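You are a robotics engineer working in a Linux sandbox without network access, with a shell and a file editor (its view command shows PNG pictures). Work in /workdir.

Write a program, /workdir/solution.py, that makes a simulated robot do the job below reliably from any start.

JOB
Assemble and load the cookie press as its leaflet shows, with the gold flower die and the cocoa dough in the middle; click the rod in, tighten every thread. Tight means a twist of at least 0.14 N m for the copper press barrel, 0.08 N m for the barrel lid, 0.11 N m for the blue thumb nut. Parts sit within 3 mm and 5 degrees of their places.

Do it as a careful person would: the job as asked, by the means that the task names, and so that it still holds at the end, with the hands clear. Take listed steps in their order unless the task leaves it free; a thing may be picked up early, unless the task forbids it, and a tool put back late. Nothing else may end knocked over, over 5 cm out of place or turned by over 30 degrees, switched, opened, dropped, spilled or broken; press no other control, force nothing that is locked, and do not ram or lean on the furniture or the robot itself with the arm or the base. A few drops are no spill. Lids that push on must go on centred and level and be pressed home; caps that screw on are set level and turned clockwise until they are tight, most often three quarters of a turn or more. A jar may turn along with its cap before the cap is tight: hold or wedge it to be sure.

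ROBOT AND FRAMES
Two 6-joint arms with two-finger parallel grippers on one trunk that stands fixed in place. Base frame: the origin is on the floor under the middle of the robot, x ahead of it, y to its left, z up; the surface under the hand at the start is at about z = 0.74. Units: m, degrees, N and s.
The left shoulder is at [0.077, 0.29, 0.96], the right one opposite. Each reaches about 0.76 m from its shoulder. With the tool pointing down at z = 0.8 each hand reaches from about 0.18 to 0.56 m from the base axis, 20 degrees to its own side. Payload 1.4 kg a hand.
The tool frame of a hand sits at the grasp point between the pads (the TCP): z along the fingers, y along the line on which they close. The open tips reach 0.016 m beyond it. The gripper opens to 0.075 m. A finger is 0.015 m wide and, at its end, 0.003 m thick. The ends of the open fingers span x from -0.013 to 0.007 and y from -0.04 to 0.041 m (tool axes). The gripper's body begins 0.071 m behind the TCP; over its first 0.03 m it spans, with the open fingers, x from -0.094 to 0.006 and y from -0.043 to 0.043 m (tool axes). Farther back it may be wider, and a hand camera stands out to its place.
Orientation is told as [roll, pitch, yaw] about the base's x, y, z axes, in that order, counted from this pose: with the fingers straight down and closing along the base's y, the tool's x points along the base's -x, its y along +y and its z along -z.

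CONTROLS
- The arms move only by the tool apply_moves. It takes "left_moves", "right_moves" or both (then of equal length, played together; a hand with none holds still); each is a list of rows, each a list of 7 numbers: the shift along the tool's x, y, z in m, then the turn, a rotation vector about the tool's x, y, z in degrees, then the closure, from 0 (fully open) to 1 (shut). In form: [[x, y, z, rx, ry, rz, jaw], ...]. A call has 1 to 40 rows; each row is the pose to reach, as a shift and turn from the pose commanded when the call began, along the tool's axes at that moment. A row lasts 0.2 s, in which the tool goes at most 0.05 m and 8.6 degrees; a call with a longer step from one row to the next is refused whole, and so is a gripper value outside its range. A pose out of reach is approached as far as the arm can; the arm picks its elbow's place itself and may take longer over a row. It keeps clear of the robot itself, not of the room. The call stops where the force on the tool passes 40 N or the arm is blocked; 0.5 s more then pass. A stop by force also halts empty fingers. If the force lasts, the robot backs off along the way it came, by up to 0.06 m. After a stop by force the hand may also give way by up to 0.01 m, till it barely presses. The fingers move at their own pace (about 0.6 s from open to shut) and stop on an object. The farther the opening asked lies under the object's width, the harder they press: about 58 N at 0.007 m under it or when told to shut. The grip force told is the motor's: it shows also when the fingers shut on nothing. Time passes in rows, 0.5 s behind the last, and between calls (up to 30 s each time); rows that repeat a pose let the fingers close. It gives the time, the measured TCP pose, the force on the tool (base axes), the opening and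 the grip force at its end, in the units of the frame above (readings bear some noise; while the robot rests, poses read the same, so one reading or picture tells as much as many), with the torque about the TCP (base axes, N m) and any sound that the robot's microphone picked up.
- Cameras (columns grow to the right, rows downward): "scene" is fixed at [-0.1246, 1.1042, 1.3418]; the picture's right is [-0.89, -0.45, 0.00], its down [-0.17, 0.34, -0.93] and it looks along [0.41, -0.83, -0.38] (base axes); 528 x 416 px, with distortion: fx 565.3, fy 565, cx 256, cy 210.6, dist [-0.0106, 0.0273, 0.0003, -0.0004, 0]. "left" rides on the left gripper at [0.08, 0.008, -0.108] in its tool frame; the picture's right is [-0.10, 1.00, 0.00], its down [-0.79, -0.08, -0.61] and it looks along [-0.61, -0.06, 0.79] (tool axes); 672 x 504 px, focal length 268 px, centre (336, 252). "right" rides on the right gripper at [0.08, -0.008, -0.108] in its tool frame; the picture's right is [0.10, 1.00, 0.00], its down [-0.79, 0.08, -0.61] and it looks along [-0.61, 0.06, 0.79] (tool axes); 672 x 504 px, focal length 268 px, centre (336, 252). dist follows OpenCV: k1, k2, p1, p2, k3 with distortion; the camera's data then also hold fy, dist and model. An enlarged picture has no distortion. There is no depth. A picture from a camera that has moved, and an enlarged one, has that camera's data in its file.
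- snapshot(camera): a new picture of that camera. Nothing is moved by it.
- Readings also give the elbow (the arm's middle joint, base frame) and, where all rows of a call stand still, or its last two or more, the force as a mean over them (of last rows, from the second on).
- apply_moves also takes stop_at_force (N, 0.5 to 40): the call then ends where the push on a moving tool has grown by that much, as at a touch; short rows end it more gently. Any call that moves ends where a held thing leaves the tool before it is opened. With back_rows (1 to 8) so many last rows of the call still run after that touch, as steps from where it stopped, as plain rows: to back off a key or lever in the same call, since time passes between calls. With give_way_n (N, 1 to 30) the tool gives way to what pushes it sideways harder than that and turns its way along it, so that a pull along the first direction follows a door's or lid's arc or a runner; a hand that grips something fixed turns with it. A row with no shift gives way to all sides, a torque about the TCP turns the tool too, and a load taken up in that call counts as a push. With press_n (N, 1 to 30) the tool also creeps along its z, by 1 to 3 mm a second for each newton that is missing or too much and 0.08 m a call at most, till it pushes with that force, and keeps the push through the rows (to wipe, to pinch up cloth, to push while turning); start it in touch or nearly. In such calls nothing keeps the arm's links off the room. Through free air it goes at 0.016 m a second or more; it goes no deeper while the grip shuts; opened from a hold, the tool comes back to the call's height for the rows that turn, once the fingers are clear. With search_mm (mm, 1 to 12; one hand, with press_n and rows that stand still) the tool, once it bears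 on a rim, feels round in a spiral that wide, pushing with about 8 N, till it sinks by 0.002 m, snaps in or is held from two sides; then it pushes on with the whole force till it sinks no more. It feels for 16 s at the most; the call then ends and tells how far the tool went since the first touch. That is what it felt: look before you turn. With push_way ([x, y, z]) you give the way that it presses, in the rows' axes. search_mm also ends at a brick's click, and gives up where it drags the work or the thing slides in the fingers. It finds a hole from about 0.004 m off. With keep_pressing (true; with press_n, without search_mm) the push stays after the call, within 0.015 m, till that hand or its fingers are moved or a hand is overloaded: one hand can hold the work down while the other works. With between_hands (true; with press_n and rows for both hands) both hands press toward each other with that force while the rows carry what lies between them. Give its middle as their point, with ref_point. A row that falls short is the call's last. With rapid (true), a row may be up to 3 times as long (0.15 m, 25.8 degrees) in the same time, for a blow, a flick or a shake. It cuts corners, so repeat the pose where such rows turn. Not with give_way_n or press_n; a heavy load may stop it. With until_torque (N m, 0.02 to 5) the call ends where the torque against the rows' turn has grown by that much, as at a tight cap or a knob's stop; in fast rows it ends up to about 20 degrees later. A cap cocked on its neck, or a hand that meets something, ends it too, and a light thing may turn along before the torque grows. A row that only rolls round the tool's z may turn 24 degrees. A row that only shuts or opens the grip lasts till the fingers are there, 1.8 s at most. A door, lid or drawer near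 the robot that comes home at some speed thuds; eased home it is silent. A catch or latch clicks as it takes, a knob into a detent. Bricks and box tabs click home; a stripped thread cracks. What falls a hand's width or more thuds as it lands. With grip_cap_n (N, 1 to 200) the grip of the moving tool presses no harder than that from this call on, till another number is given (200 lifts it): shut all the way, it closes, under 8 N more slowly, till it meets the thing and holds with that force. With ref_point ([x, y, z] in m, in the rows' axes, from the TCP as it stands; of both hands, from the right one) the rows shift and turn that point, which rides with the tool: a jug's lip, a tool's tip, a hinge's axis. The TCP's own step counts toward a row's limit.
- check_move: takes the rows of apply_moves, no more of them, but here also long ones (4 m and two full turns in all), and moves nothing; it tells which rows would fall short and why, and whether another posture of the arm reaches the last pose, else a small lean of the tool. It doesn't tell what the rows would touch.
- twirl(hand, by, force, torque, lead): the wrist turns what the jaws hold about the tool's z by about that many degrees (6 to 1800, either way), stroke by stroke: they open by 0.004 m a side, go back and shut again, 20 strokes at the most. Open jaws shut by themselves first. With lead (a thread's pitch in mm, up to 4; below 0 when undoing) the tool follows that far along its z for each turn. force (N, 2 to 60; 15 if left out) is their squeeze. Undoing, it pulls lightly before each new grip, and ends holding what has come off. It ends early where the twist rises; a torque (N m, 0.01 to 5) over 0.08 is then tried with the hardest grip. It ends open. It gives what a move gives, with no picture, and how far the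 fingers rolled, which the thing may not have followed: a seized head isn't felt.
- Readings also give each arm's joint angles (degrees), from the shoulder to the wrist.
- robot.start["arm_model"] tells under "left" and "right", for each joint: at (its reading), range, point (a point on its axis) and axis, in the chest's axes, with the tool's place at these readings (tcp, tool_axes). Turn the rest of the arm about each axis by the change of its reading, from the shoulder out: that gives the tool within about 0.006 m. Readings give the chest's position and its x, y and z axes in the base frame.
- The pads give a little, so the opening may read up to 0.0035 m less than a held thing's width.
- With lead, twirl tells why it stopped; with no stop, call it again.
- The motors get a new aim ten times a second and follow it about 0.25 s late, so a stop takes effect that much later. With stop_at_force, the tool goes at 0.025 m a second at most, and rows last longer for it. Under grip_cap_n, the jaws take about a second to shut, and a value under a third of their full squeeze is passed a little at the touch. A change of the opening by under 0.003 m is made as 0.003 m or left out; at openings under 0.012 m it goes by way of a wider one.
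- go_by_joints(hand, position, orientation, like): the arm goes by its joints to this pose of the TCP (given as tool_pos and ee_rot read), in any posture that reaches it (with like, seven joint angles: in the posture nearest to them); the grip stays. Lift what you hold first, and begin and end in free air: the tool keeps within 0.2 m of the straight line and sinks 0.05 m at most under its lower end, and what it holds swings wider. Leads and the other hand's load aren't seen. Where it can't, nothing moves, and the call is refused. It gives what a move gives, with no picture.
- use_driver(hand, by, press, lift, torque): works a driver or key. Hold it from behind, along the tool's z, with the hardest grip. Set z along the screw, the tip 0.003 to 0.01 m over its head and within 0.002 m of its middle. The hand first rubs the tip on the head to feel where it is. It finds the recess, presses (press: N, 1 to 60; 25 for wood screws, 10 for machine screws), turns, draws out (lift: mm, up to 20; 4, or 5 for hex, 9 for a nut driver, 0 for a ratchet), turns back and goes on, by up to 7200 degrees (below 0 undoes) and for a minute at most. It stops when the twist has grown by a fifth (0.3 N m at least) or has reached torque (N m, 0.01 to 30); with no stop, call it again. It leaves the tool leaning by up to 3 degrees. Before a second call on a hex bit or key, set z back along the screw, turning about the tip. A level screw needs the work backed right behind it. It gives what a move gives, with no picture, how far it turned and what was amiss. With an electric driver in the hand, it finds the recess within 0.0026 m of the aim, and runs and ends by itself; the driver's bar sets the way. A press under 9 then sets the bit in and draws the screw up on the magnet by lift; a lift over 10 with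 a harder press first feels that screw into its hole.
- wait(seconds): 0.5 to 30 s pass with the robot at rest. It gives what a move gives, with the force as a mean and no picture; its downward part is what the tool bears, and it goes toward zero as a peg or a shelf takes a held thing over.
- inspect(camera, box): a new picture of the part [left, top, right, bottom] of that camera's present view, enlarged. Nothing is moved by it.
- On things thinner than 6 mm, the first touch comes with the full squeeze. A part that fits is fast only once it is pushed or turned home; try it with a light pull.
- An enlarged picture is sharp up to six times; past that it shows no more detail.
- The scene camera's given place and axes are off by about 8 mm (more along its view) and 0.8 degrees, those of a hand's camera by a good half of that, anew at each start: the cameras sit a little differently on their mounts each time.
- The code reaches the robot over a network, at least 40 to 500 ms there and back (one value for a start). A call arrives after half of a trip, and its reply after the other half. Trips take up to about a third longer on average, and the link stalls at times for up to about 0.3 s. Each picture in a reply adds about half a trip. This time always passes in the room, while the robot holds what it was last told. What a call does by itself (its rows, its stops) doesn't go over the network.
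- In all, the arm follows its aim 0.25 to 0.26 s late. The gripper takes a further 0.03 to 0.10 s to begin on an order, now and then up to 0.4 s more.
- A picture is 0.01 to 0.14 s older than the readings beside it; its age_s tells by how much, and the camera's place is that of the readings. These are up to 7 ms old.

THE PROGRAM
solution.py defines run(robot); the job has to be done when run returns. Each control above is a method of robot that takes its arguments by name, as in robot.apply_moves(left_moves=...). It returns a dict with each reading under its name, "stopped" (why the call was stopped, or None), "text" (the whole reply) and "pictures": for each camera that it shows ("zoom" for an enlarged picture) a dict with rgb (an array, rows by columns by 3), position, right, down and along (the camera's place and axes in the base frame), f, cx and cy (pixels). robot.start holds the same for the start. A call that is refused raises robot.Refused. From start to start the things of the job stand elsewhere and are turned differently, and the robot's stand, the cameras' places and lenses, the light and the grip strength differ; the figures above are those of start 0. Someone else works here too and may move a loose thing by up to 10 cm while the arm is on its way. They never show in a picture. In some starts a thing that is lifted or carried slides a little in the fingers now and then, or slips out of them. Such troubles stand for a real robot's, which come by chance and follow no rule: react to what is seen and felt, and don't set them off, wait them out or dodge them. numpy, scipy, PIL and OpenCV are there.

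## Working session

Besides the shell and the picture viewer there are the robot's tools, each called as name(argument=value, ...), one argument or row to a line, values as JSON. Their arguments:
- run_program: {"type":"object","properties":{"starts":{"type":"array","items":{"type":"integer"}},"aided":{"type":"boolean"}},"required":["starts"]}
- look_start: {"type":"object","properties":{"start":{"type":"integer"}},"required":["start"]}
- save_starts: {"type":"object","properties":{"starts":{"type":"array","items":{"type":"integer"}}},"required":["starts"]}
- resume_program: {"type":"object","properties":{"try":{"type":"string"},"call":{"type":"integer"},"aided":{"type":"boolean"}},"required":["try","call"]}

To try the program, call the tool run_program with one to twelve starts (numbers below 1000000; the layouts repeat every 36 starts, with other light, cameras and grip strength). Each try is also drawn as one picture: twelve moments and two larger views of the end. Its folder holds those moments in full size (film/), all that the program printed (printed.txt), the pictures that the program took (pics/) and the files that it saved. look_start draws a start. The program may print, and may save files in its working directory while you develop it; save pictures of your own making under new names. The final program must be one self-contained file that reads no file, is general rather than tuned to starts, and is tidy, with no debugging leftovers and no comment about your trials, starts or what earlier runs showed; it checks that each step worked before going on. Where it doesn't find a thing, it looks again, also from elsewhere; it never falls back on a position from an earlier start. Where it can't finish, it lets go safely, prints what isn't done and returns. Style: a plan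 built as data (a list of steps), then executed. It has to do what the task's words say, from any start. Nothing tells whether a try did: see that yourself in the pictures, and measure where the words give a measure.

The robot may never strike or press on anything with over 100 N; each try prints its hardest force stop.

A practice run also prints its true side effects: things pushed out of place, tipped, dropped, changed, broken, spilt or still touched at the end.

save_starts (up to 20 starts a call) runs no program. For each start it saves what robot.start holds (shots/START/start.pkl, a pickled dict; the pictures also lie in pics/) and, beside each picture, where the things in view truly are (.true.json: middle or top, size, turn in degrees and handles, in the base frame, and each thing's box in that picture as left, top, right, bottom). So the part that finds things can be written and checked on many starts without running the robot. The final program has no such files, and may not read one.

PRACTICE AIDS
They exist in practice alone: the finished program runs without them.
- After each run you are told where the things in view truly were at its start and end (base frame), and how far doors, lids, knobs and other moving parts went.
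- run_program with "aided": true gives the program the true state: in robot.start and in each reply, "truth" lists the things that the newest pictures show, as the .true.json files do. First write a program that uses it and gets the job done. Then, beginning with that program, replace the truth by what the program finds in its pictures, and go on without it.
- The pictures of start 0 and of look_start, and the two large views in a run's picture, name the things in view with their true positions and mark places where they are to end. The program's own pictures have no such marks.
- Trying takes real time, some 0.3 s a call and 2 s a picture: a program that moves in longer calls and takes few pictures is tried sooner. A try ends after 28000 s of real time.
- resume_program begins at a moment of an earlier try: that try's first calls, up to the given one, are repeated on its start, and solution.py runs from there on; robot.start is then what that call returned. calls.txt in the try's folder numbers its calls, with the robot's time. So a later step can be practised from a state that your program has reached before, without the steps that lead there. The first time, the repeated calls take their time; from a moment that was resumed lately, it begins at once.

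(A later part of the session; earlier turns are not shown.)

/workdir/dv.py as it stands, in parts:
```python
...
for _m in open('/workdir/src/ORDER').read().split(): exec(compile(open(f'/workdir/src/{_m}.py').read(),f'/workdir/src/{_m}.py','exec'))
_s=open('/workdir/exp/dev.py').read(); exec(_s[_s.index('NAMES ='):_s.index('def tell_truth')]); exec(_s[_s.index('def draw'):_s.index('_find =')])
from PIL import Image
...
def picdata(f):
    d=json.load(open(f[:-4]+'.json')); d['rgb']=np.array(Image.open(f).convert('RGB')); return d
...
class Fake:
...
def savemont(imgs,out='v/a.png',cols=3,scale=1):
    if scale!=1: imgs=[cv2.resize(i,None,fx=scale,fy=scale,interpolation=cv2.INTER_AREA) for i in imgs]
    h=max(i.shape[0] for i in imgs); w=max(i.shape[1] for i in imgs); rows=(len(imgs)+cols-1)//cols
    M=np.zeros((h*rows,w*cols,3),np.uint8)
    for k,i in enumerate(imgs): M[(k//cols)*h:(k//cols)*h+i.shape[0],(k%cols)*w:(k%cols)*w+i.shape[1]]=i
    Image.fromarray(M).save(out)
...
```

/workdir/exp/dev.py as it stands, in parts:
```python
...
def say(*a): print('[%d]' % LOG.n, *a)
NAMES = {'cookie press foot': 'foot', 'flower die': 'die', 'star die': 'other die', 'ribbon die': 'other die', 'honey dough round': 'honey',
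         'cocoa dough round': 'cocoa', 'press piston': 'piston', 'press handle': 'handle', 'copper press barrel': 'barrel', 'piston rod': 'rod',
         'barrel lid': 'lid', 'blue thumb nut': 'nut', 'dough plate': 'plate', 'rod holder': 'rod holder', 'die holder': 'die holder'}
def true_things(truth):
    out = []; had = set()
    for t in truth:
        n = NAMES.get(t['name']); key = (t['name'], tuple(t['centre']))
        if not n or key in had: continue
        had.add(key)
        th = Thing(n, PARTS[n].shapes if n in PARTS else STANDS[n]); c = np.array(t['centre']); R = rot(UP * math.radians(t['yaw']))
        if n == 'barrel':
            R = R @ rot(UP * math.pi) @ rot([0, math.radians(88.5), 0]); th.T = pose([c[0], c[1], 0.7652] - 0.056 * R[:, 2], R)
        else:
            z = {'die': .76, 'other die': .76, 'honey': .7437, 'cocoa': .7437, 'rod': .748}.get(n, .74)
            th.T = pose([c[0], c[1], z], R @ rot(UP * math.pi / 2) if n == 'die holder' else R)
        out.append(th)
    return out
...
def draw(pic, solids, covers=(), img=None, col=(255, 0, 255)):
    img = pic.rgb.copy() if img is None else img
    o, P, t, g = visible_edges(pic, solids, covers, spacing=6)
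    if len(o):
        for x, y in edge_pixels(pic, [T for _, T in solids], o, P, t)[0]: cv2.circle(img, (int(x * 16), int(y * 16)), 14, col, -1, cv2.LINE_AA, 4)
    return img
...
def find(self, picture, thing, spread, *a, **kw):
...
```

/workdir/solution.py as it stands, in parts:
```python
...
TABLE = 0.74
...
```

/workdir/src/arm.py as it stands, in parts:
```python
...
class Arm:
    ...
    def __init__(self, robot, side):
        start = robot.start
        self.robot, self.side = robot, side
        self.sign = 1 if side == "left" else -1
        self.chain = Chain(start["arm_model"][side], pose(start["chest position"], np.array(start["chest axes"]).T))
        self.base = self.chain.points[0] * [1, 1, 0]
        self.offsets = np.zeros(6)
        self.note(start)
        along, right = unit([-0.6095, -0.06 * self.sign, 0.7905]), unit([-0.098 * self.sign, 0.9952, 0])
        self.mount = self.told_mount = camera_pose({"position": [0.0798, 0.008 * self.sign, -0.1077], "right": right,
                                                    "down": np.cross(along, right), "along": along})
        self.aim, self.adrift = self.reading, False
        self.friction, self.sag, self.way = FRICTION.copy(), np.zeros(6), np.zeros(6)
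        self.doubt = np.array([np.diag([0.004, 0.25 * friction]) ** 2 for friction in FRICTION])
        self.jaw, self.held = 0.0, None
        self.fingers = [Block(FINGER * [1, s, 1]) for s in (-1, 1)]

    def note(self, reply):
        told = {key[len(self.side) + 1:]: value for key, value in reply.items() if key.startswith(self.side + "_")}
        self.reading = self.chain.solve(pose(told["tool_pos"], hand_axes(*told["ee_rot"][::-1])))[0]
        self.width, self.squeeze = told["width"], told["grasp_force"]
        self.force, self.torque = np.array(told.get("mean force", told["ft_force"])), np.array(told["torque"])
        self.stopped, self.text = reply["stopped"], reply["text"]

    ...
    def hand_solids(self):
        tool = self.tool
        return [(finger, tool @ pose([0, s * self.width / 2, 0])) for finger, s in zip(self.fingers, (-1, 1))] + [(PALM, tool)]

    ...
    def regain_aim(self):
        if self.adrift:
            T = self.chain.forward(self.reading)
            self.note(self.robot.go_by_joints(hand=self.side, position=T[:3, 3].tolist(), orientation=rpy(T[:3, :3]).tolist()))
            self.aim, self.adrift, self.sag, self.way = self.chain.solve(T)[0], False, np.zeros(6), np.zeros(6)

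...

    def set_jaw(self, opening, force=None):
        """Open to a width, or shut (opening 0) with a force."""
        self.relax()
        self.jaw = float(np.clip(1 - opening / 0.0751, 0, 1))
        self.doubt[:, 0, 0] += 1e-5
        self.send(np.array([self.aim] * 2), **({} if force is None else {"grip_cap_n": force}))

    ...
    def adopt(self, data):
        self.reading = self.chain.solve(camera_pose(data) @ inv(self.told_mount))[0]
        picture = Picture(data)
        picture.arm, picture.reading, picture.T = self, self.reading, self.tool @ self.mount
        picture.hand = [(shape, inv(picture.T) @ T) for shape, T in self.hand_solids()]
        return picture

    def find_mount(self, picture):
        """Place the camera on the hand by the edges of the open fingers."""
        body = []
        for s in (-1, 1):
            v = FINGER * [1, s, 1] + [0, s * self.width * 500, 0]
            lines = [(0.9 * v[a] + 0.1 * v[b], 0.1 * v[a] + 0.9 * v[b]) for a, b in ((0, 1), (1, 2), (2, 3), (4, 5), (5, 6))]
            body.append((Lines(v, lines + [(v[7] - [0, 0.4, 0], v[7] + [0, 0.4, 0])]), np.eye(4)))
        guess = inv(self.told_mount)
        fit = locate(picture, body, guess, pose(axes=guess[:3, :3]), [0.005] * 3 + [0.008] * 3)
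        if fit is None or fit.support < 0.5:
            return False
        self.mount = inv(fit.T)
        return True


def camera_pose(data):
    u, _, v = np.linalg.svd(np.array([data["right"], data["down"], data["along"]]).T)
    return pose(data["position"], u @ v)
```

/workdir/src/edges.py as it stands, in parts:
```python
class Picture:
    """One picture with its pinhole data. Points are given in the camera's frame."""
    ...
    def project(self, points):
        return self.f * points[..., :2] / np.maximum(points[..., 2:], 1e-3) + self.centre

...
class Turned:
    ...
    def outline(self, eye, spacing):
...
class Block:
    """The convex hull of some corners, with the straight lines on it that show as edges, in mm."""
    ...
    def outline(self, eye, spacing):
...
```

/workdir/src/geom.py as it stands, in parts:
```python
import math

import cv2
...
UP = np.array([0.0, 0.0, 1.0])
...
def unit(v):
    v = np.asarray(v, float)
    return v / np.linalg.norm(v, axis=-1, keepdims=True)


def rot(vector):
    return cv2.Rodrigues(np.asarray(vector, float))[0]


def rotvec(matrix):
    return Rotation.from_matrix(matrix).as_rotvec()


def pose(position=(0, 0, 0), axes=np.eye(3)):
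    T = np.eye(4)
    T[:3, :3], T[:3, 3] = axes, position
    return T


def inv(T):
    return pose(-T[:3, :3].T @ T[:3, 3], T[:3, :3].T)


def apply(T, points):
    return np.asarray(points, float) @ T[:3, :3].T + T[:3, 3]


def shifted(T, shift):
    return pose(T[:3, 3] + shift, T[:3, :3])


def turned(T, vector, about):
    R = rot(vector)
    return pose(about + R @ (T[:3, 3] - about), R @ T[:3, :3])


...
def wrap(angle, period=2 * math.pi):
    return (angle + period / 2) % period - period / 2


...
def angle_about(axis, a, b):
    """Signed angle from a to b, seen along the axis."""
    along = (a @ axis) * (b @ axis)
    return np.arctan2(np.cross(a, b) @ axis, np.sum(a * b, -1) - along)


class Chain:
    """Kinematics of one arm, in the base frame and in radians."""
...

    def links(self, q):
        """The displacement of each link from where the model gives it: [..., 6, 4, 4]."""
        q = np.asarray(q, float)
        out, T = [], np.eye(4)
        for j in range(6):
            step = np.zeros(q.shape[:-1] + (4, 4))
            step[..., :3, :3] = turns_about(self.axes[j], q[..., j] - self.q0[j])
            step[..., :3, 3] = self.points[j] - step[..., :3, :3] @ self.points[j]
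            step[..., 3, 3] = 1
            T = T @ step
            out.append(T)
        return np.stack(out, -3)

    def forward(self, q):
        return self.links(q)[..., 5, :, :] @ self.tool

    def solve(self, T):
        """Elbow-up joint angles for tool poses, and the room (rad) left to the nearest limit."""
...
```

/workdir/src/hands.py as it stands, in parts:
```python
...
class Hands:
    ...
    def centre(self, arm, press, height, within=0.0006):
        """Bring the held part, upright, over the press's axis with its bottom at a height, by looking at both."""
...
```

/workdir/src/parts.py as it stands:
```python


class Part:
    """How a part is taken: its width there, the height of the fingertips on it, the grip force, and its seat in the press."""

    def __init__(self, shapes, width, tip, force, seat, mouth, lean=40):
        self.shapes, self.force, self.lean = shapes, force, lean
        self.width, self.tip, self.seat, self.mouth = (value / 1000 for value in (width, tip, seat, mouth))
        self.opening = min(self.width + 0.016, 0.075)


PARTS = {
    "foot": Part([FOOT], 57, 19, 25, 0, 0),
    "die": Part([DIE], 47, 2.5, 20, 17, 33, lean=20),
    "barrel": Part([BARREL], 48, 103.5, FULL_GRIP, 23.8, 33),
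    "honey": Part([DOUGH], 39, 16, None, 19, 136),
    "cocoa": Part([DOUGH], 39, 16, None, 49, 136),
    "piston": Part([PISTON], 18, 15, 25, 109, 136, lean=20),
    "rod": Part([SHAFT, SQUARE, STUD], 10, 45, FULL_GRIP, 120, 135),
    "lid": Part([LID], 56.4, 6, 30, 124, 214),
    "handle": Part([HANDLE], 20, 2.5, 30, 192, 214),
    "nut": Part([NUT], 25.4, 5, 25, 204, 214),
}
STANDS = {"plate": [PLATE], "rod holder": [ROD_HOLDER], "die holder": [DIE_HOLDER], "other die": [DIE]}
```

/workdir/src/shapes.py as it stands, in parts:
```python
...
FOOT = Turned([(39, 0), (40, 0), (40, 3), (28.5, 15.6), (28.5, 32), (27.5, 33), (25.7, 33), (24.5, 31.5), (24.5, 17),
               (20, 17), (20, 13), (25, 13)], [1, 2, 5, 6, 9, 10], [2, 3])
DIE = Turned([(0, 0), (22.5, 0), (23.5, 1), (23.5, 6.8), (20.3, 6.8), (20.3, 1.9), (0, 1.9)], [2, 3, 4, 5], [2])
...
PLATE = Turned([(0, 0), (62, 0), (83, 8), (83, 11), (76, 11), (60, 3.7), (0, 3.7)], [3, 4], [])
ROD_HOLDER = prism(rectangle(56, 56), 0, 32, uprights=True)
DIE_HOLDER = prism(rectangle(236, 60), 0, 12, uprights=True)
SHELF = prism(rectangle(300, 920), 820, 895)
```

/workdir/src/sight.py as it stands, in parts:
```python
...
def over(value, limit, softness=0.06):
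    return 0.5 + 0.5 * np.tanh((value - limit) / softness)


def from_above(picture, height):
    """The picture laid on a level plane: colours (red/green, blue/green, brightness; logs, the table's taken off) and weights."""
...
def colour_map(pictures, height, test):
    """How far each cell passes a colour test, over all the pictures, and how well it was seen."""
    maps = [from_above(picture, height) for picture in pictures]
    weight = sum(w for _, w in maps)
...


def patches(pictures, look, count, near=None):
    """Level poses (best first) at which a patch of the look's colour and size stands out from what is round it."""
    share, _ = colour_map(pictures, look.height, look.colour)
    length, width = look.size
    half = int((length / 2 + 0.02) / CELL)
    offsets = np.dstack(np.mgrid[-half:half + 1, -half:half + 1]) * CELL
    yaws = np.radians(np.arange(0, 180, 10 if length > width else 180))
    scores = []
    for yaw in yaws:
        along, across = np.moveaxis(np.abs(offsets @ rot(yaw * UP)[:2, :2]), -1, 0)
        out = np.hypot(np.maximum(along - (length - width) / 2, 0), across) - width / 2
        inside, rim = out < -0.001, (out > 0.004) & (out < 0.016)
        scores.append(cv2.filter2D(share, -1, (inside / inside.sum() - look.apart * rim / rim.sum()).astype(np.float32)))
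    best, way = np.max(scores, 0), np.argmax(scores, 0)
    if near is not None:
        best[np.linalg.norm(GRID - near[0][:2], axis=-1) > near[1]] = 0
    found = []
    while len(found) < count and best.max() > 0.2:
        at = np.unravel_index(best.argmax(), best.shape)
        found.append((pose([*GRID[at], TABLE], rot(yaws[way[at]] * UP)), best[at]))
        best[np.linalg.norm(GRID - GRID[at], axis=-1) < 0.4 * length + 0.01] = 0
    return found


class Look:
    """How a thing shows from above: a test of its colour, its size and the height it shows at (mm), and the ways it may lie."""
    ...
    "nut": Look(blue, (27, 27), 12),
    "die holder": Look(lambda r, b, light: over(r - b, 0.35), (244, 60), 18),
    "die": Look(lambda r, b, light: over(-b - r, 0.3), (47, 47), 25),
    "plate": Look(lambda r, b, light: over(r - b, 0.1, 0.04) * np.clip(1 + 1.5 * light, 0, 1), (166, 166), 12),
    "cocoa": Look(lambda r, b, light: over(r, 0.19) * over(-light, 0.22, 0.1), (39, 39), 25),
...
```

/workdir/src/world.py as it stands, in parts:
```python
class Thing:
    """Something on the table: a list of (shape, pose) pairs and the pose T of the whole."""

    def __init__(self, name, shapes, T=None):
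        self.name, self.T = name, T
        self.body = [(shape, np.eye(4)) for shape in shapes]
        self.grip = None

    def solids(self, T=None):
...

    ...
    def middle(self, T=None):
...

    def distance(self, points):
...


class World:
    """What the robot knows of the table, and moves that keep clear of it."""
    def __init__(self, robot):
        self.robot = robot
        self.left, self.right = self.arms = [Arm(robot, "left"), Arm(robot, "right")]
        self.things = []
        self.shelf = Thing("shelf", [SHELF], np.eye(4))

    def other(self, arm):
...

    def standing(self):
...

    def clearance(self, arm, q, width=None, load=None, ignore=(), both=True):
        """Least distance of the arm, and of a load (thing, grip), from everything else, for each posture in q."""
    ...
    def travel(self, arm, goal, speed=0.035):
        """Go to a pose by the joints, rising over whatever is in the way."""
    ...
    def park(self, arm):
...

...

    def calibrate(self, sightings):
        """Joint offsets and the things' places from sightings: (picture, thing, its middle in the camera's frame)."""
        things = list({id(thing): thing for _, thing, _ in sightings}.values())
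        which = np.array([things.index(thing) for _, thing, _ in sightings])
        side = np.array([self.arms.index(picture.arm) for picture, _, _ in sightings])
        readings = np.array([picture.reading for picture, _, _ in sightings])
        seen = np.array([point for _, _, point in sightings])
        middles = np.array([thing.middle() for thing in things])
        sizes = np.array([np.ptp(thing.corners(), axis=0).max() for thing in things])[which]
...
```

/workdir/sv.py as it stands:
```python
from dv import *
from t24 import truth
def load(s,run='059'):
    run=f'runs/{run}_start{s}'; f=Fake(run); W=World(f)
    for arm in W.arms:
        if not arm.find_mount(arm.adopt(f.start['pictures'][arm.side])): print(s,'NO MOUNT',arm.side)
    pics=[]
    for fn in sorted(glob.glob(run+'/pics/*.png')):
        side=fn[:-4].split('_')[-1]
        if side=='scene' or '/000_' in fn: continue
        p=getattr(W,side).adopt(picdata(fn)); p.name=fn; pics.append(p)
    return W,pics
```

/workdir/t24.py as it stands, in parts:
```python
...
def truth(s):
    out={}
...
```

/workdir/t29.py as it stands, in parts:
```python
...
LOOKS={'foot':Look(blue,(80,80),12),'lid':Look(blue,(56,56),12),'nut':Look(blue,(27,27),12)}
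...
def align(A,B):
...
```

```bash
cd /workdir && cat > src/eyes.py <<'E'


SURVEY = {
    "left": [(2, 14, 76, 71, 101, -87), (60, -7, 109, 74, 119, -69), (13, 2, 91, 80, 92, -13), (12, 23, 65, 81, 83, -13),
             (38, -6, 85, 81, 98, 21), (-3, 8, 88, 77, 81, 34), (22, -10, 101, 81, 87, 39), (40, 11, 85, 80, 94, 73),
             (3, 20, 61, 80, 74, 83), (10, 46, 58, 76, 90, 55), (45, 45, 58, 76, 100, -40), (-11, 45, 60, 80, 75, -80)],
    "right": [(45, 1, 101, 51, 112, -82), (62, 8, 82, 64, 114, -80), (20, 11, 72, 78, 87, -47), (37, 20, 69, 76, 88, -16),
              (41, 37, 41, 81, 76, 37), (34, 28, 60, 81, 66, 50), (39, 18, 76, 79, 80, 50), (13, 9, 88, 70, 60, 53),
              (58, 20, 66, 74, 90, 54), (35, 46, 58, 76, 90, 55), (57, 45, 58, 76, 100, -40), (22, 45, 60, 80, 75, -80)],
}
FROM_AFAR = np.array([0.003, 0.003, 0.0015, 0.01, 0.01, 0.12])
DIE_SEATS = [pose([x, 0, 0.02]) for x in (-0.08, 0, 0.08)]


class Eyes:
    """Finding the things on the table."""

    def __init__(self, world):
        self.world = world

    def look_round(self, arm, postures):
        pictures = []
        self.world.park(self.world.other(arm))
        for q in np.radians(postures):
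            if self.world.clearance(arm, q[None], 0.075)[0] > 0.03:
                arm.open_on_the_way(0.075)
                self.world.travel(arm, arm.chain.forward(q))
                pictures.append(arm.picture())
        return pictures

    def landmark(self, thing, pictures):
        """Sightings of a thing in pictures whose poses are still some degrees off: those on which most of them agree."""
        found = []
        for picture in pictures:
            for T, score in patches([picture], LOOKS[thing.name], 2):
                way = T[:3, 3] - picture.T[:3, 3]
                side = unit(np.cross(way, UP))
                thing.T = T
                fit = self.world.find(picture, thing, [0.004, 0.004, 0.06 * np.linalg.norm(way), 0.04, 0.04, 0.04],
                                      np.array([side, np.cross(unit(way), side), unit(way)]).T, count=2)
                if fit and fit.support > 0.55:
                    found.append((picture, fit, score * (fit.support - 0.5)))
        thing.T = None
        if not found:
            return []
        places = np.array([fit.T[:2, 3] for _, fit, _ in found])
        near = spatial.distance.cdist(places, places) < 0.045
        agreed = near[np.argmax(near @ [weight for _, _, weight in found])]
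        thing.T = pose([*np.median(places[agreed], 0), TABLE])
        return [(picture, thing, apply(inv(picture.T), thing.middle(fit.T))) for (picture, fit, _), ok in zip(found, agreed) if ok]

    def fits(self, thing, T, pictures, count):
        """Fits of a thing, put at T, in the pictures that show that place best."""
        i, j = np.rint((T[:2, 3] - GRID[0, 0]) / CELL).astype(int).clip(8, np.array(GRID.shape[:2]) - 9)
        weights = [from_above(picture, 0.012)[1][i - 8:i + 9, j - 8:j + 9].min() for picture in pictures]
        thing.T = T
        found = [(pictures[k], self.world.find(pictures[k], thing, FROM_AFAR, count=1))
                 for k in np.argsort(weights)[::-1][:count] if weights[k] > 0]
        return [(picture, fit) for picture, fit in found if fit]

    def search(self, thing, pictures, near=None):
        """Find a thing by its colour and check it by its edges; near is a place and a distance to keep to."""
        look, before = LOOKS[thing.name], thing.T
        taken = [other for other in self.world.standing() if other is not thing and other.name not in BEDS.get(thing.name, ())]
        best = 0.55, None
        for T, score in patches(pictures, look, 10, near):
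            if any(other.distance(T[:3, 3] + look.height * UP) < 0.004 for other in taken):
                continue
            for lie in look.lies:
                guess = shifted(T @ lie, self.world.ground(thing, T[:3, 3]) * UP)
                found = [fit for _, fit in self.fits(thing, guess, pictures, 5)]
                merit = np.mean([fit.merit for fit in found] or 0) + 0.2 * score
                if merit > best[0]:
                    turn = np.median([rotvec(fit.T[:3, :3] @ guess[:3, :3].T)[2] for fit in found])
                    shift = np.median([thing.middle(fit.T) for fit in found], 0) - thing.middle(guess)
                    best = merit, shifted(turned(guess, turn * UP, thing.middle(guess)), shift * [1, 1, 0])
            if best[0] > 0.88:
                break
        thing.T = before if best[1] is None else best[1]
        return best[1] is not None

    def take_stock(self, pictures):
        """Calibrate the arms and find everything in the pictures. Gives the names of what is missing."""
        world = self.world
        world.things = [Thing(name) for name in ("foot", "lid", "nut")]
        sightings = [sighting for thing in world.things for sighting in self.landmark(thing, pictures)]
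        if len(sightings) < 8:
            return ["foot"]
        world.calibrate(sightings, pictures)
        world.things, missing = [], []
        for name in ("die holder", "plate", "cocoa", "honey", "honey", "foot", "lid", "nut", "barrel", "rod holder", "handle", "piston"):
            thing = Thing(name)
            if name == "die holder":
                thing.body += [(DIE, seat) for seat in DIE_SEATS]
            bed = [other for other in world.things if other.name in BEDS.get(name, ())]
            if not self.search(thing, pictures, (bed[0].T[:3, 3], 0.075) if bed else None):
                missing.append(name)
                continue
            world.things.append(thing)
            if name == "die holder":
                self.sort_dies(thing, pictures)
            if name == "rod holder":
                world.things.append(Thing("rod", shifted(thing.T, 0.008 * UP)))
        marks = [thing for thing in world.things if thing.name not in ("rod", "barrel", "plate", "die holder")]
        world.calibrate([(picture, thing, apply(inv(picture.T), thing.middle(fit.T))) for thing in marks
                         for picture, fit in self.fits(thing, thing.T, pictures, 24) if fit.support > 0.55], pictures)
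        for thing in world.things:
            if thing.name in ("barrel", "plate", "die holder"):
                self.search(thing, pictures, (thing.middle(), 0.03))
        world.named("rod").T[:2, 3] = world.named("rod holder").T[:2, 3]
        self.map_table(pictures)
        return missing

    def sort_dies(self, holder, pictures):
        gold = colour_map(pictures, LOOKS["die"].height, LOOKS["die"].colour)[0]
        seats = [holder.T @ seat for seat in DIE_SEATS]
        seats.sort(key=lambda T: -gold[np.linalg.norm(GRID - T[:2, 3], axis=-1) < 0.02].mean())
        holder.body = holder.body[:1]
        self.world.things += [Thing(name, T) for name, T in zip(("die", "other die", "other die"), seats)]

    def map_table(self, pictures):
        """The table's outline, and blocks for whatever else stands on it: a large one is the leaflet, leaning back."""
        share, weight = colour_map(pictures, 0.0, bare)
        free = cv2.morphologyEx(np.uint8(share > 0.5), cv2.MORPH_OPEN, np.ones((5, 5)))
        labels, _ = ndimage.label(free)
        top = labels == np.argmax(np.bincount(labels[labels > 0]))
        self.world.table = spatial.ConvexHull(GRID[top]).equations
        known = np.zeros(top.shape, np.uint8)
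        for thing in self.world.things:
            cv2.fillConvexPoly(known, cv2.convexHull(np.int32((thing.corners()[:, :2] - GRID[0, 0]) / CELL)[:, ::-1].copy()), 1)
        rest = (share < 0.3) & (weight > 0.05) & (self.world.inside(GRID) > 0.006) & (cv2.dilate(known, np.ones((7, 7))) == 0)
        labels, count = ndimage.label(cv2.morphologyEx(np.uint8(rest), cv2.MORPH_OPEN, np.ones((9, 9))))
        for cells in (GRID[labels == k + 1] for k in range(count)):
            plan = cells[spatial.ConvexHull(cells).vertices] * 1000
            height = 265 if np.ptp(cells[:, 1]) > 0.25 and len(cells) * CELL ** 2 > 0.025 else 45
            corners = np.vstack([np.c_[plan, np.zeros(len(plan))], np.c_[plan + [0.55 * height, 0], np.full(len(plan), height)]])
            self.world.things.append(Thing("clutter", pose(TABLE * UP), [Block(corners)]))
E
python3 - <<'E'
s=open('/workdir/src/world.py').read()
s=s.replace("""    def __init__(self, name, shapes, T=None):
        self.name, self.T = name, T
        self.body = [(shape, np.eye(4)) for shape in shapes]
""","""    def __init__(self, name, T=None, shapes=None):
        self.name, self.T = name, T
        self.body = [(shape, np.eye(4)) for shape in shapes or SHAPES[name]]
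""").replace("""Thing("shelf", [SHELF], np.eye(4))
""","""Thing("shelf", np.eye(4))
        self.table = None

    def named(self, name):
        return next(thing for thing in self.things if thing.name == name)

    def inside(self, points):
        \"\"\"How far the points lie within the table's outline.\"\"\"
        return -(points[..., :2] @ self.table[:, :2].T + self.table[:, 2]).max(-1)

    def ground(self, thing, point):
        \"\"\"The height above the table at which a thing would stand at a point.\"\"\"
        for bed in self.standing():
            if bed.name in BEDS.get(thing.name, ()) and bed.distance(np.r_[point[:2], TABLE + 0.002]) < 0:
                return BEDS[thing.name][bed.name]
        return 0.0
""")
a=s.index("    def calibrate(")
s=s[:a]+'''    def calibrate(self, sightings, pictures):
        """Joint offsets, the arms' stands and the things' places from sightings: (picture, thing, its middle in the camera's frame)."""
        things = list({id(thing): thing for _, thing, _ in sightings}.values())
        which = np.array([things.index(thing) for _, thing, _ in sightings])
        side = np.array([self.arms.index(picture.arm) for picture, _, _ in sightings])
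        readings = np.array([picture.reading for picture, _, _ in sightings])
        seen = np.array([point for _, _, point in sightings])
        middles = np.array([thing.middle() for thing in things])
        sizes = np.array([np.ptp(thing.corners(), axis=0).max() for thing in things])[which]
        far = np.linalg.norm(seen, axis=1)
        mounts = [arm.mount for arm in self.arms]
        N = 6 + len(EXTRA)

        def errors(x):
            places = middles + np.c_[x[2 * N:].reshape(-1, 2), np.zeros(len(things))]
            miss = np.zeros(seen.shape)
            for k, arm in enumerate(self.arms):
                T = model(arm, readings[side == k], x[N * k:N * k + N], mounts[k])
                miss[side == k] = np.einsum("nji,nj->ni", T[:, :3, :3], places[which[side == k]] - T[:, :3, 3]) - seen[side == k]
            deep = np.sum(miss * seen, 1) / far
            across = (miss - deep[:, None] * seen / far[:, None]) / (0.0005 + 0.002 * far[:, None])
            return np.r_[across.ravel(), deep / (0.001 + 0.0015 * far ** 2 / sizes)], x[:2 * N] / np.tile(OFF + EXTRA, 2)

        x = np.r_[self.left.offsets, np.zeros(N - 6), self.right.offsets, np.zeros(N - 6), np.zeros(2 * len(things))]
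        for scale in (20, 5, 2, 1.5):
            weights = 1 / np.sqrt(1 + (errors(x)[0] / scale) ** 2)
            x = optimize.least_squares(lambda x: np.concatenate([e * w for e, w in zip(errors(x), (weights, 1))]), x,
                                       x_scale=0.01, max_nfev=8).x
        for k, arm in enumerate(self.arms):
            arm.offsets, arm.x = x[N * k:N * k + 6], x[N * k:N * k + N]
        for thing, shift in zip(things, x[2 * N:].reshape(-1, 2)):
            thing.T = shifted(thing.T, [*shift, 0])
        for picture in pictures:
            picture.T, picture.maps = model(picture.arm, picture.reading, picture.arm.x, picture.arm.mount), {}
        self.sightings = sightings
        return np.median(np.abs(errors(x)[0]))


OFF = [0.035] * 6
EXTRA = [0.004] * 3 + [1e-6] * 14
def torques(c, q):
    Lk = c.links(q); t = np.zeros(q.shape)
    pts = [(1, (c.points[1] + c.points[2]) / 2, 1.4), (2, (c.points[2] + c.points[3]) / 2, 1.0), (3, (c.points[3] + c.wrist) / 2, .45), (4, c.wrist, .4), (5, apply(c.tool, [-0.035, 0, -0.1]), .9)]
    for j in range(1, 6):
        ax = Lk[..., j, :3, :3] @ c.axes[j]; p = Lk[..., j, :3, :3] @ c.points[j] + Lk[..., j, :3, 3]
        for k, Pt, m in pts:
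            if k >= j: t[..., j] += (np.cross(Lk[..., k, :3, :3] @ Pt + Lk[..., k, :3, 3] - p, [0, 0, -9.81 * m]) * ax).sum(-1)
    return t
TQ = {}
def model(arm, q, x, mount):
    key = (arm.side, q.tobytes())
    if key not in TQ: TQ[key] = torques(arm.chain, q)
    base = pose(arm.chain.points[0]) @ pose(x[9:12], rot([x[12], x[13], 0])) @ pose(-arm.chain.points[0])
    return base @ arm.chain.forward(q + x[:6] + x[14:20] * TQ[key]) @ pose(x[20:23], rot(x[6:9])) @ mount
'''
open('/workdir/src/world.py','w').write(s)
s=open('/workdir/src/parts.py').read()
s=s[:s.index('STANDS =')]+'''STANDS = {"plate": [PLATE], "rod holder": [ROD_HOLDER], "die holder": [DIE_HOLDER], "other die": [DIE], "shelf": [SHELF]}
SHAPES = {**STANDS, **{name: part.shapes for name, part in PARTS.items()}}
BEDS = {"honey": {"plate": 0.0037}, "cocoa": {"plate": 0.0037}, "die": {"die holder": 0.02}, "die holder": {"die": 0, "other die": 0},
        "plate": {"honey": 0, "cocoa": 0}, "rod holder": {"rod": 0}}
'''
open('/workdir/src/parts.py','w').write(s)
s=open('/workdir/exp/dev.py').read()
s=s.replace("Thing(n, PARTS[n].shapes if n in PARTS else STANDS[n])","Thing(n)")
open('/workdir/exp/dev.py','w').write(s)
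E
echo "geom edges shapes arm parts sight world eyes hands" > src/ORDER
cat > t32.py <<'E'
from sv import *
from t29 import align
os.makedirs('cal',exist_ok=True)
ims=[]
for s in map(int,sys.argv[1:]):
    t0=time.time(); W,pics=load(s); tr=true_things(truth(s)); E=Eyes(W); miss=E.take_stock(pics)
    pairs=[(m,min((t for t in tr if t.name==m.name),key=lambda t:np.linalg.norm(t.middle()-m.middle()))) for m in W.things if any(t.name==m.name for t in tr)]
    pairs=[(m,t) for m,t in pairs if m.name!='other die' or np.linalg.norm(m.middle()-t.middle())<0.05]
    X=align(np.array([t.middle()[:2] for m,t in pairs]),np.array([m.middle()[:2] for m,t in pairs]))
    err={m.name:np.linalg.norm(apply(X,t.middle())[:2]-m.middle()[:2])*1000 for m,t in pairs}
    ang={m.name:math.degrees(wrap(angle_about(UP,(X@t.T)[:3,a],m.T[:3,a]),per)) for m,t in pairs for n,a,per in (('barrel',2,2*math.pi),('handle',0,math.pi),('rod holder',0,math.pi/2)) if m.name==n}
    print(s,'%.0fs'%(time.time()-t0),miss,len(W.sightings),{k:round(v) for k,v in err.items() if v>1.9},{k:round(v) for k,v in ang.items()},(X[:2,3]*1000).round(),np.degrees(W.left.offsets).round(1))
    pickle.dump(dict(S=[(pics.index(p),W.things.index(t),v) for p,t,v in W.sightings],pics=[(p.arm.side,p.reading) for p in pics],things=[(t.name,t.T) for t in W.things],true={W.things.index(m):t.middle() for m,t in pairs},mounts=[a.mount for a in W.arms],table=W.table,clutter=[t.body[0][0].corners for t in W.things if t.name=='clutter']),open(f'cal/{s}.pkl','wb'))
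    im=np.dstack([(200*colour_map(pics,0.0,bare)[0]).astype(np.uint8)]*3)
    for t in W.things:
        c=t.corners(); c=c[c[:,2]<0.741] if t.name=='clutter' else c
        cv2.polylines(im,[cv2.convexHull(np.int32((c[:,:2]-GRID[0,0])/CELL)[:,::-1].copy())],True,(0,255,0) if t.name!='clutter' else (255,0,0) if t.corners()[:,2].max()>0.9 else (255,160,0))
    im[np.abs(W.inside(GRID))<0.002]=(0,100,255); ims.append(im[::-1,::-1])
savemont(ims,cols=4)
E
time python3 t32.py 1 2 3 4 5 6 7 8 9 10 11 12
```

```text
1 12s [] 173 {'plate': 3} {'barrel': 178, 'rod holder': 0, 'handle': 0} [ 4. -1.] [-0.5  0.1 -1.1 -0.2 -0.9 -0.8]
2 13s [] 171 {'plate': 2, 'barrel': 2} {'barrel': 0, 'handle': 0} [-3.  3.] [ 1.  -0.  -0.7 -0.4 -0.5 -0.9]
3 12s [] 169 {'plate': 2} {'barrel': 0, 'handle': 1} [-4. -1.] [-0.4  0.6 -1.   2.   0.1  0.3]
4 12s [] 162 {'die holder': 2} {'barrel': 0, 'rod holder': 1, 'handle': 0} [-3.  2.] [-0.6  0.1 -0.6  2.1  1.  -3.6]
5 12s [] 173 {'die': 2, 'nut': 2, 'barrel': 3} {'barrel': 0, 'handle': 0} [-6. -0.] [ 0.9  0.1 -0.6  0.9  0.6 -3.1]
6 12s [] 172 {'die holder': 2, 'piston': 2} {'barrel': -5, 'rod holder': 0, 'handle': 0} [-21.  -2.] [-0.9  0.8 -0.5  6.2  0.   1.3]
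7 12s [] 166 {} {'barrel': -1, 'rod holder': 0, 'handle': 0} [ 4. -2.] [-1.7  0.4 -0.9  1.3 -0.5 -1. ]
8 12s ['plate'] 155 {'die holder': 295, 'die': 303, 'cocoa': 63, 'honey': 57, 'foot': 58, 'lid': 79, 'nut': 46, 'barrel': 54, 'rod holder': 44, 'rod': 44, 'handle': 46, 'piston': 71} {'barrel': 7, 'rod holder': 6, 'handle': 6} [  1. 103.] [-1.4  0.4 -0.7  3.5 -2.5 -3.9]
9 12s [] 180 {'die holder': 3} {'barrel': 0, 'rod holder': 1, 'handle': 0} [-5. -3.] [-0.3  0.1 -0.5  1.8 -0.2 -0.3]
10 12s [] 187 {'die holder': 2, 'die': 2, 'plate': 2, 'barrel': 3} {'barrel': 0, 'rod holder': 0, 'handle': 0} [14.  2.] [ 3.6  0.2 -1.5 -5.2  3.7  4.9]
11 12s [] 179 {'die holder': 5} {'barrel': 0, 'rod holder': 0, 'handle': 0} [-5.  2.] [ 0.1  0.3 -0.8  0.6 -1.2  1.2]
12 13s [] 178 {'plate': 2} {'barrel': 0, 'rod holder': -7, 'handle': -1} [-5. -1.] [-0.8  0.4 -0.9  2.4  0.5 -0.9]
real	2m27.802s
user	2m41.598s
sys	0m0.448s
```

View /workdir/v/a.png

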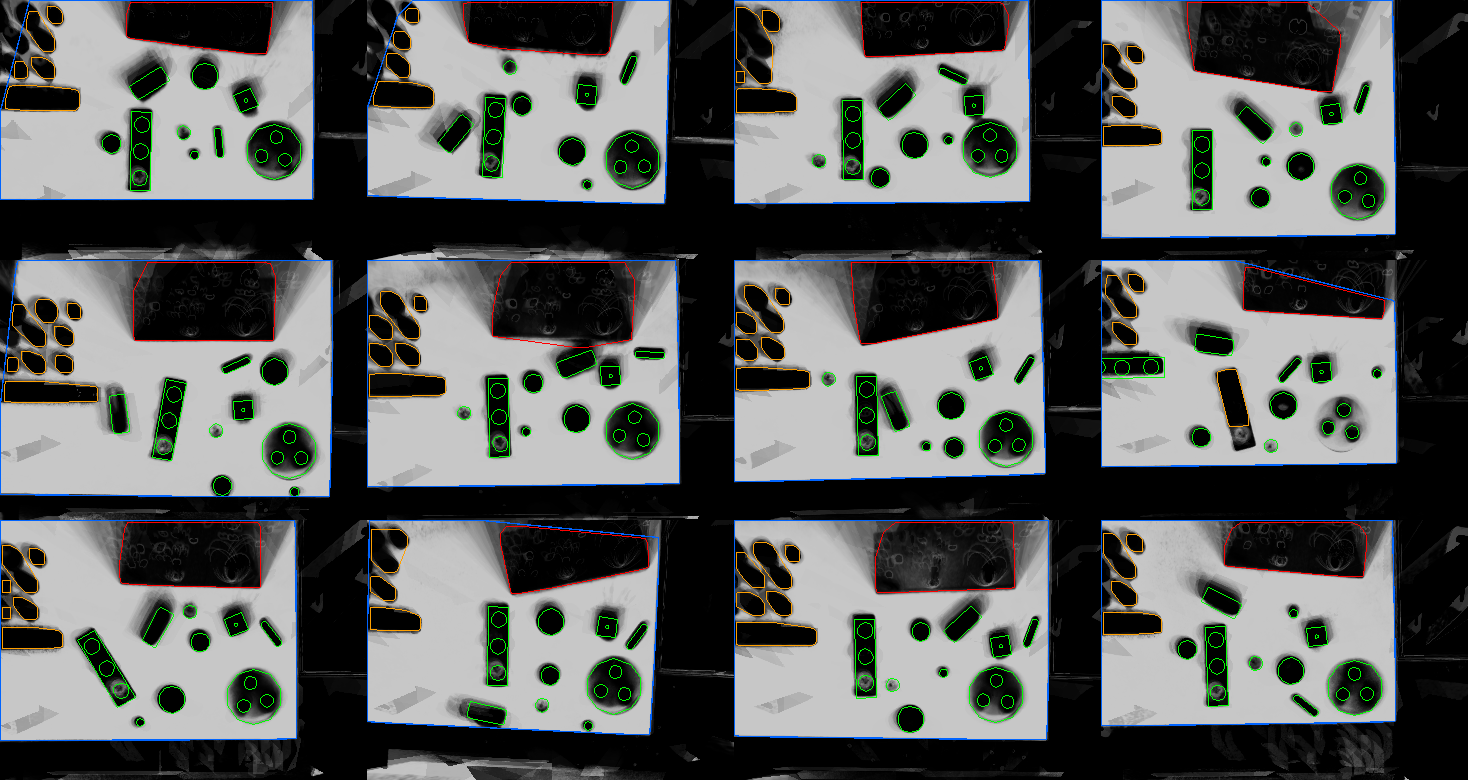

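```bash
cd /workdir && python3 - <<'E'
s=open('/workdir/src/sight.py').read()
s=s.replace('''Look(lambda r, b, light: over(r - b, 0.35), (244, 60), 18)''','''Look(lambda r, b, light: over(r - b, 0.12) / 2 + over(r - b, 0.35) / 2, (248, 60), 12)''')
s=s.replace('''Look(lambda r, b, light: over(r - b, 0.1, 0.04) * np.clip(1 + 1.5 * light, 0, 1), (166, 166), 12)''','''Look(lambda r, b, light: np.clip(0.4 + 2.5 * light + 2 * np.clip(r - b, -0.2, 0.2), -0.5, 1), (164, 164), 10)''')
s=s.replace("yaws = np.radians(np.arange(0, 180, 10 if length > width else 180))","yaws = np.radians(np.arange(0, 180, 1 / length if length > width else 180))")
s=s.replace("best.max() > 0.2","best.max() > 0.15")
open('/workdir/src/sight.py','w').write(s)
E
python3 t32.py 8 2 10 11 &
cat > t33.py <<'E'
import dv
from dv import *
from t29 import align
def get(s):
    D=pickle.load(open(f'cal/{s}.pkl','rb')); f=Fake(f'runs/059_start{s}'); W=World(f)
    class P: pass
    pics=[]
    for side,r in D['pics']: p=P(); p.arm=getattr(W,side); p.reading=r; pics.append(p)
    for a,m in zip(W.arms,D['mounts']): a.mount=m
    return D,W,pics
def pnp(P,V,T0):
    far=np.linalg.norm(V,axis=1)
    def res(x):
        m=apply(inv(T0@pose(x[:3],rot(x[3:]))),P)-V; d=(m*V).sum(1)/far
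        return np.r_[((m-d[:,None]*V/far[:,None])/(0.0005+0.001*far[:,None])).ravel(),d/0.01]
    r=optimize.least_squares(res,np.zeros(6),loss='soft_l1',x_scale=0.01); C=np.linalg.inv(r.jac.T@r.jac)
    return T0@pose(r.x[:3],rot(r.x[3:])),math.degrees(math.sqrt(np.trace(C[3:,3:])))
if __name__=='__main__':
 z=1e-6
 V={'base':([0.035]*6,[0.004]*3+[z]*14),'tightj23':([0.03,0.02,0.02,0.05,0.035,0.04],[0.004]*3+[z]*14),'+stand':([0.035]*6,[0.004]*3+[.003]*3+[.006]*2+[z]*9),'+sag':([0.035]*6,[0.004]*3+[z]*6+[.002,.002,.01,.01,.01]+[z]*3),
  '+mountpos':([0.035]*6,[0.004]*3+[z]*11+[.002]*3),'all':([0.035]*6,[0.004]*3+[.003]*3+[.006]*2+[z,.002,.002,.01,.01,.01]+[.001]*3)}
 for name,(o,e) in V.items():
  dv.OFF[:]=o; dv.EXTRA[:]=e; out={0:[],1:[]}; xs=[]; rs=[]
  for s in (1,3,4,5,6,7,9,12):
    D,W,pics=get(s); things=[Thing(n,T,[FOOT] if n=='clutter' else None) for n,T in D['things']]
    rs.append(W.calibrate([(pics[i],things[j],v) for i,j,v in D['S'] if sys.argv[1]=='all' or i%12<9],pics)); xs+=[a.x for a in W.arms]
    ks=[k for k in D['true'] if things[k].name not in('barrel','plate','rod','die holder')]
    X=align(np.array([D['true'][k][:2] for k in ks]),np.array([things[k].middle()[:2] for k in ks]))
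    for i,p in enumerate(pics):
        S=[(j,v) for ii,j,v in D['S'] if ii==i and j in ks]
        if len(S)<5: continue
        T,sd=pnp(apply(X,np.array([D['true'][j] for j,_ in S])),np.array([v for _,v in S]),p.T)
        if sd<0.6: a=inv(p.arm.mount)[:3,3]; out[int(i%12>=9)].append(np.r_[np.degrees(rotvec(p.T[:3,:3]@T[:3,:3].T)),(apply(p.T,a)-apply(T,a))*1000])
  print(name,'res %.3f'%np.mean(rs),*[(len(v),np.sqrt((np.array(v)**2).mean(0))) for v in out.values()])
  if name=='all': xs=np.array(xs); print(' off',np.degrees(xs[:,:6].mean(0)),np.degrees(xs[:,:6].std(0)),'mr',np.degrees(xs[:,6:9].std(0)),'stand',xs[:,9:12].std(0)*1000,np.degrees(xs[:,12:14].std(0)),'sag',np.degrees(xs[:,15:20].mean(0)),np.degrees(xs[:,15:20].std(0)),'mp',xs[:,20:].mean(0)*1000,xs[:,20:].std(0)*1000)
E
python3 t33.py high; wait
```

```text
8 21s ['plate'] 184 {} {'barrel': 1, 'rod holder': -1, 'handle': -1} [-9. -3.] [-1.4  0.4 -0.6  3.5 -2.5 -3.9]
2 23s [] 171 {'plate': 2, 'barrel': 2} {'barrel': 0, 'handle': 0} [-3.  3.] [ 1.   0.1 -0.9 -0.3 -0.5 -1. ]
10 19s [] 188 {'die holder': 2, 'plate': 2, 'barrel': 3} {'barrel': 0, 'rod holder': 0, 'handle': 0} [14.  2.] [ 3.6  0.2 -1.5 -5.2  3.7  5. ]
11 21s [] 179 {'barrel': 3} {'barrel': -4, 'rod holder': 0, 'handle': 0} [-5.  3.] [ 0.1  0.3 -0.8  0.6 -1.2  1.2]
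base res 0.201 (44, array([0.26, 0.6 , 0.16, 2.29, 2.55, 3.13])) (11, array([0.41, 0.49, 0.22, 1.49, 2.68, 3.  ]))
tightj23 res 0.201 (44, array([0.26, 0.61, 0.16, 2.3 , 2.55, 3.14])) (11, array([0.41, 0.49, 0.22, 1.48, 2.68, 2.98]))
+stand res 0.186 (44, array([0.19, 0.38, 0.15, 1.06, 2.23, 2.96])) (11, array([0.22, 0.27, 0.23, 2.1 , 2.66, 3.55]))
+sag res 0.194 (44, array([0.3 , 0.54, 0.17, 2.12, 2.84, 2.78])) (11, array([0.33, 0.49, 0.18, 1.34, 2.27, 2.26]))
+mountpos res 0.192 (44, array([0.27, 0.66, 0.16, 2.55, 2.65, 3.23])) (11, array([0.33, 0.54, 0.19, 1.19, 2.48, 3.27]))
all res 0.177 (44, array([0.21, 0.34, 0.16, 0.99, 2.34, 2.51])) (11, array([0.17, 0.3 , 0.19, 2.03, 2.01, 2.84]))
 off [-0.1  -0.98  0.57  0.83 -0.13 -0.75] [0.68 0.31 0.38 1.67 1.04 2.14] mr [0.09 0.06 0.03] stand [0.27 1.13 0.57] [0.19 0.08] sag [0.05 0.01 0.16 0.25 0.07] [0.02 0.02 0.12 0.28 0.06] mp [-0.31 -0.27 -0.18] [0.36 0.21 0.15]
```

```bash
cd /workdir && python3 - <<'E'
s=open('/workdir/src/world.py').read()
a=s.index("        mounts = [arm.mount for arm in self.arms]\n")
s=s[:a]+'''        doubt = np.tile([0.035] * 6 + [0.003] * 3 + [0.006] * 2 + [0.004] * 3, 2)

        def errors(x):
            places = middles + np.c_[x[28:].reshape(-1, 2), np.zeros(len(things))]
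            miss = np.zeros(seen.shape)
            for k, arm in enumerate(self.arms):
                offsets, chain, mount = arm.corrected(x[14 * k:14 * k + 14])
                T = chain.forward(readings[side == k] + offsets) @ mount
                miss[side == k] = np.einsum("nji,nj->ni", T[:, :3, :3], places[which[side == k]] - T[:, :3, 3]) - seen[side == k]
            deep = np.sum(miss * seen, 1) / far
            across = (miss - deep[:, None] * seen / far[:, None]) / (0.0005 + 0.002 * far[:, None])
            return np.r_[across.ravel(), deep / (0.001 + 0.0015 * far ** 2 / sizes)], x[:28] / doubt

        x = np.r_[self.left.errors, self.right.errors, np.zeros(2 * len(things))]
        for scale in (20, 5, 2, 1.5):
            weights = 1 / np.sqrt(1 + (errors(x)[0] / scale) ** 2)
            x = optimize.least_squares(lambda x: np.concatenate([e * w for e, w in zip(errors(x), (weights, 1))]), x,
                                       x_scale=0.01, max_nfev=8).x
        for arm, found in zip(self.arms, x[:28].reshape(2, 14)):
            arm.errors = found
            arm.offsets, arm.chain, arm.mount = arm.corrected(found)
        for thing, shift in zip(things, x[28:].reshape(-1, 2)):
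            thing.T = shifted(thing.T, [*shift, 0])
        for picture in pictures:
            picture.arm.place(picture)
'''
open('/workdir/src/world.py','w').write(s)
s=open('/workdir/src/arm.py').read()
s=s.replace('''        self.chain = Chain(start["arm_model"][side], pose(start["chest position"], np.array(start["chest axes"]).T))
''','''        self.chain = self.told = Chain(start["arm_model"][side], pose(start["chest position"], np.array(start["chest axes"]).T))
''').replace('''        self.offsets = np.zeros(6)
''','''        self.offsets, self.errors = np.zeros(6), np.zeros(14)
''').replace("self.mount = self.told_mount = camera_pose({","self.told_mount = camera_pose({").replace('''                                                    "down": np.cross(along, right), "along": along})
''','''                                       "down": np.cross(along, right), "along": along})
        self.mount = self.seen_mount = self.told_mount
''').replace('''self.reading = self.chain.solve(pose(told["tool_pos"]''','''self.reading = self.told.solve(pose(told["tool_pos"]''')
s=s.replace('''            T = self.chain.forward(self.reading)
''','''            T = self.told.forward(self.reading)
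''').replace("self.aim, self.adrift, self.sag, self.way = self.chain.solve(T)[0]","self.aim, self.adrift, self.sag, self.way = self.told.solve(T)[0]")
s=s.replace('''        self.reading = self.chain.solve(camera_pose(data) @ inv(self.told_mount))[0]
        picture = Picture(data)
        picture.arm, picture.reading, picture.T = self, self.reading, self.tool @ self.mount
        picture.hand = [(shape, inv(picture.T) @ T) for shape, T in self.hand_solids()]
        return picture
''','''        self.reading = self.told.solve(camera_pose(data) @ inv(self.told_mount))[0]
        picture = Picture(data)
        picture.arm, picture.reading = self, self.reading
        self.place(picture)
        picture.hand = [(shape, inv(picture.T) @ T) for shape, T in self.hand_solids()]
        return picture

    def place(self, picture):
        picture.T, picture.maps = self.chain.forward(picture.reading + self.offsets) @ self.mount, {}

    def corrected(self, errors):
        """Joint offsets, kinematics and camera mount for errors of the joints (6), the stand (5) and the camera's aim (3)."""
        foot = pose(self.told.points[0])
        stand = foot @ pose(errors[6:9], rot([*errors[9:11], 0])) @ inv(foot)
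        return errors[:6], self.told.moved(stand), pose(axes=rot(errors[11:])) @ self.seen_mount
''').replace("        self.mount = inv(fit.T)\n","        self.mount = self.seen_mount = inv(fit.T)\n")
s=s.replace('''    def set_jaw(self''','''    def open_on_the_way(self, opening):
        self.jaw = float(np.clip(1 - opening / 0.0751, 0, 1))

    def set_jaw(self''')
open('/workdir/src/arm.py','w').write(s)
s=open('/workdir/src/geom.py').read()
s=s.replace("import math\n","import copy\nimport math\n").replace('''    def links(self, q):''','''    def moved(self, T):
        chain = copy.copy(self)
        chain.points, chain.axes = apply(T, self.points), self.axes @ T[:3, :3].T
        chain.tool, chain.wrist = T @ self.tool, apply(T, self.wrist)
        return chain

    def links(self, q):''')
open('/workdir/src/geom.py','w').write(s)
s=open('/workdir/t32.py').read()
s=s.replace("len(W.sightings),","").replace("    pickle.dump(dict(S=[(pics.index(p),W.things.index(t),v) for p,t,v in W.sightings],pics=[(p.arm.side,p.reading) for p in pics],","    pickle.dump(dict(errors=[a.errors for a in W.arms],")
open('/workdir/t32.py','w').write(s)
E
cat > t34.py <<'E'
from sv import *
ims=[]
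for s in (8,1):
    W,pics=load(s); E=Eyes(W); print(E.take_stock(pics))
    for n in ('plate','die holder','nut','lid'):
        if n=='plate':
            th=Thing('plate',pose([*np.mean([t.T[:2,3] for t in W.things if t.name in('honey','cocoa')],0),TABLE])); print([(T[:2,3],sc) for T,sc in patches(pics,LOOKS['plate'],3)],th.T[:2,3])
        else: th=W.named(n)
        F=E.fits(th,th.T,pics,12); print(n,np.array([f.support for p,f in F]))
        for p,f in (F[0],F[-3]):
            px=p.project(apply(inv(p.T),th.corners(f.T))); c=(px.min(0)+px.max(0))/2; z=380/max(np.ptp(px,axis=0).max(),40)
            d=picdata(p.name); M=np.array([[z,0,200-z*c[0]],[0,z,200-z*c[1]]]); q=Picture(dict(rgb=cv2.warpAffine(d['rgb'],M,(400,400),flags=cv2.INTER_CUBIC),f=p.f*z,cx=(p.centre[0]-c[0])*z+200.5,cy=(p.centre[1]-c[1])*z+200.5))
            ims.append(draw(q,th.solids(inv(p.T)@f.T)))
savemont(ims,cols=4,scale=0.8)
E
python3 t34.py
```

```text
['plate']
[(array([ 0.41, -0.04]), np.float32(0.5756229)), (array([0.9 , 0.68]), np.float32(0.46928778)), (array([ 0.81, -0.01]), np.float32(0.34739134))] [ 0.41 -0.04]
plate [0.51 0.51 0.51 0.52 0.51 0.55 0.56 0.63 0.52 0.59 0.56 0.79]
die holder [0.87 0.91 0.75 0.86 0.76 0.64 0.85 0.9  0.87 0.92 0.84 0.75]
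nut [0.82 0.79 0.76 0.83 0.77 0.79 0.78 0.81 0.74 0.78 0.78]
lid [0.8  0.77 0.77 0.76 0.78 0.74 0.77 0.81 0.8  0.81 0.81]
[]
[(array([ 0.45, -0.14]), np.float32(0.7565043)), (array([0.37, 0.34]), np.float32(0.43901816)), (array([0.38, 0.17]), np.float32(0.41048613))] [ 0.45 -0.14]
plate [0.64 0.71 0.69 0.76 0.73 0.73 0.72 0.73 0.8  0.74 0.73 0.69]
die holder [0.81 0.96 0.88 0.76 0.86 0.7  0.81 0.76 0.88 0.82 0.87 0.89]
nut [0.74 0.67 0.71 0.82 0.77 0.82 0.85 0.77 0.85 0.79 0.8  0.83]
lid [0.71 0.72 0.71 0.7  0.78 0.77 0.77 0.8  0.77 0.76]
```

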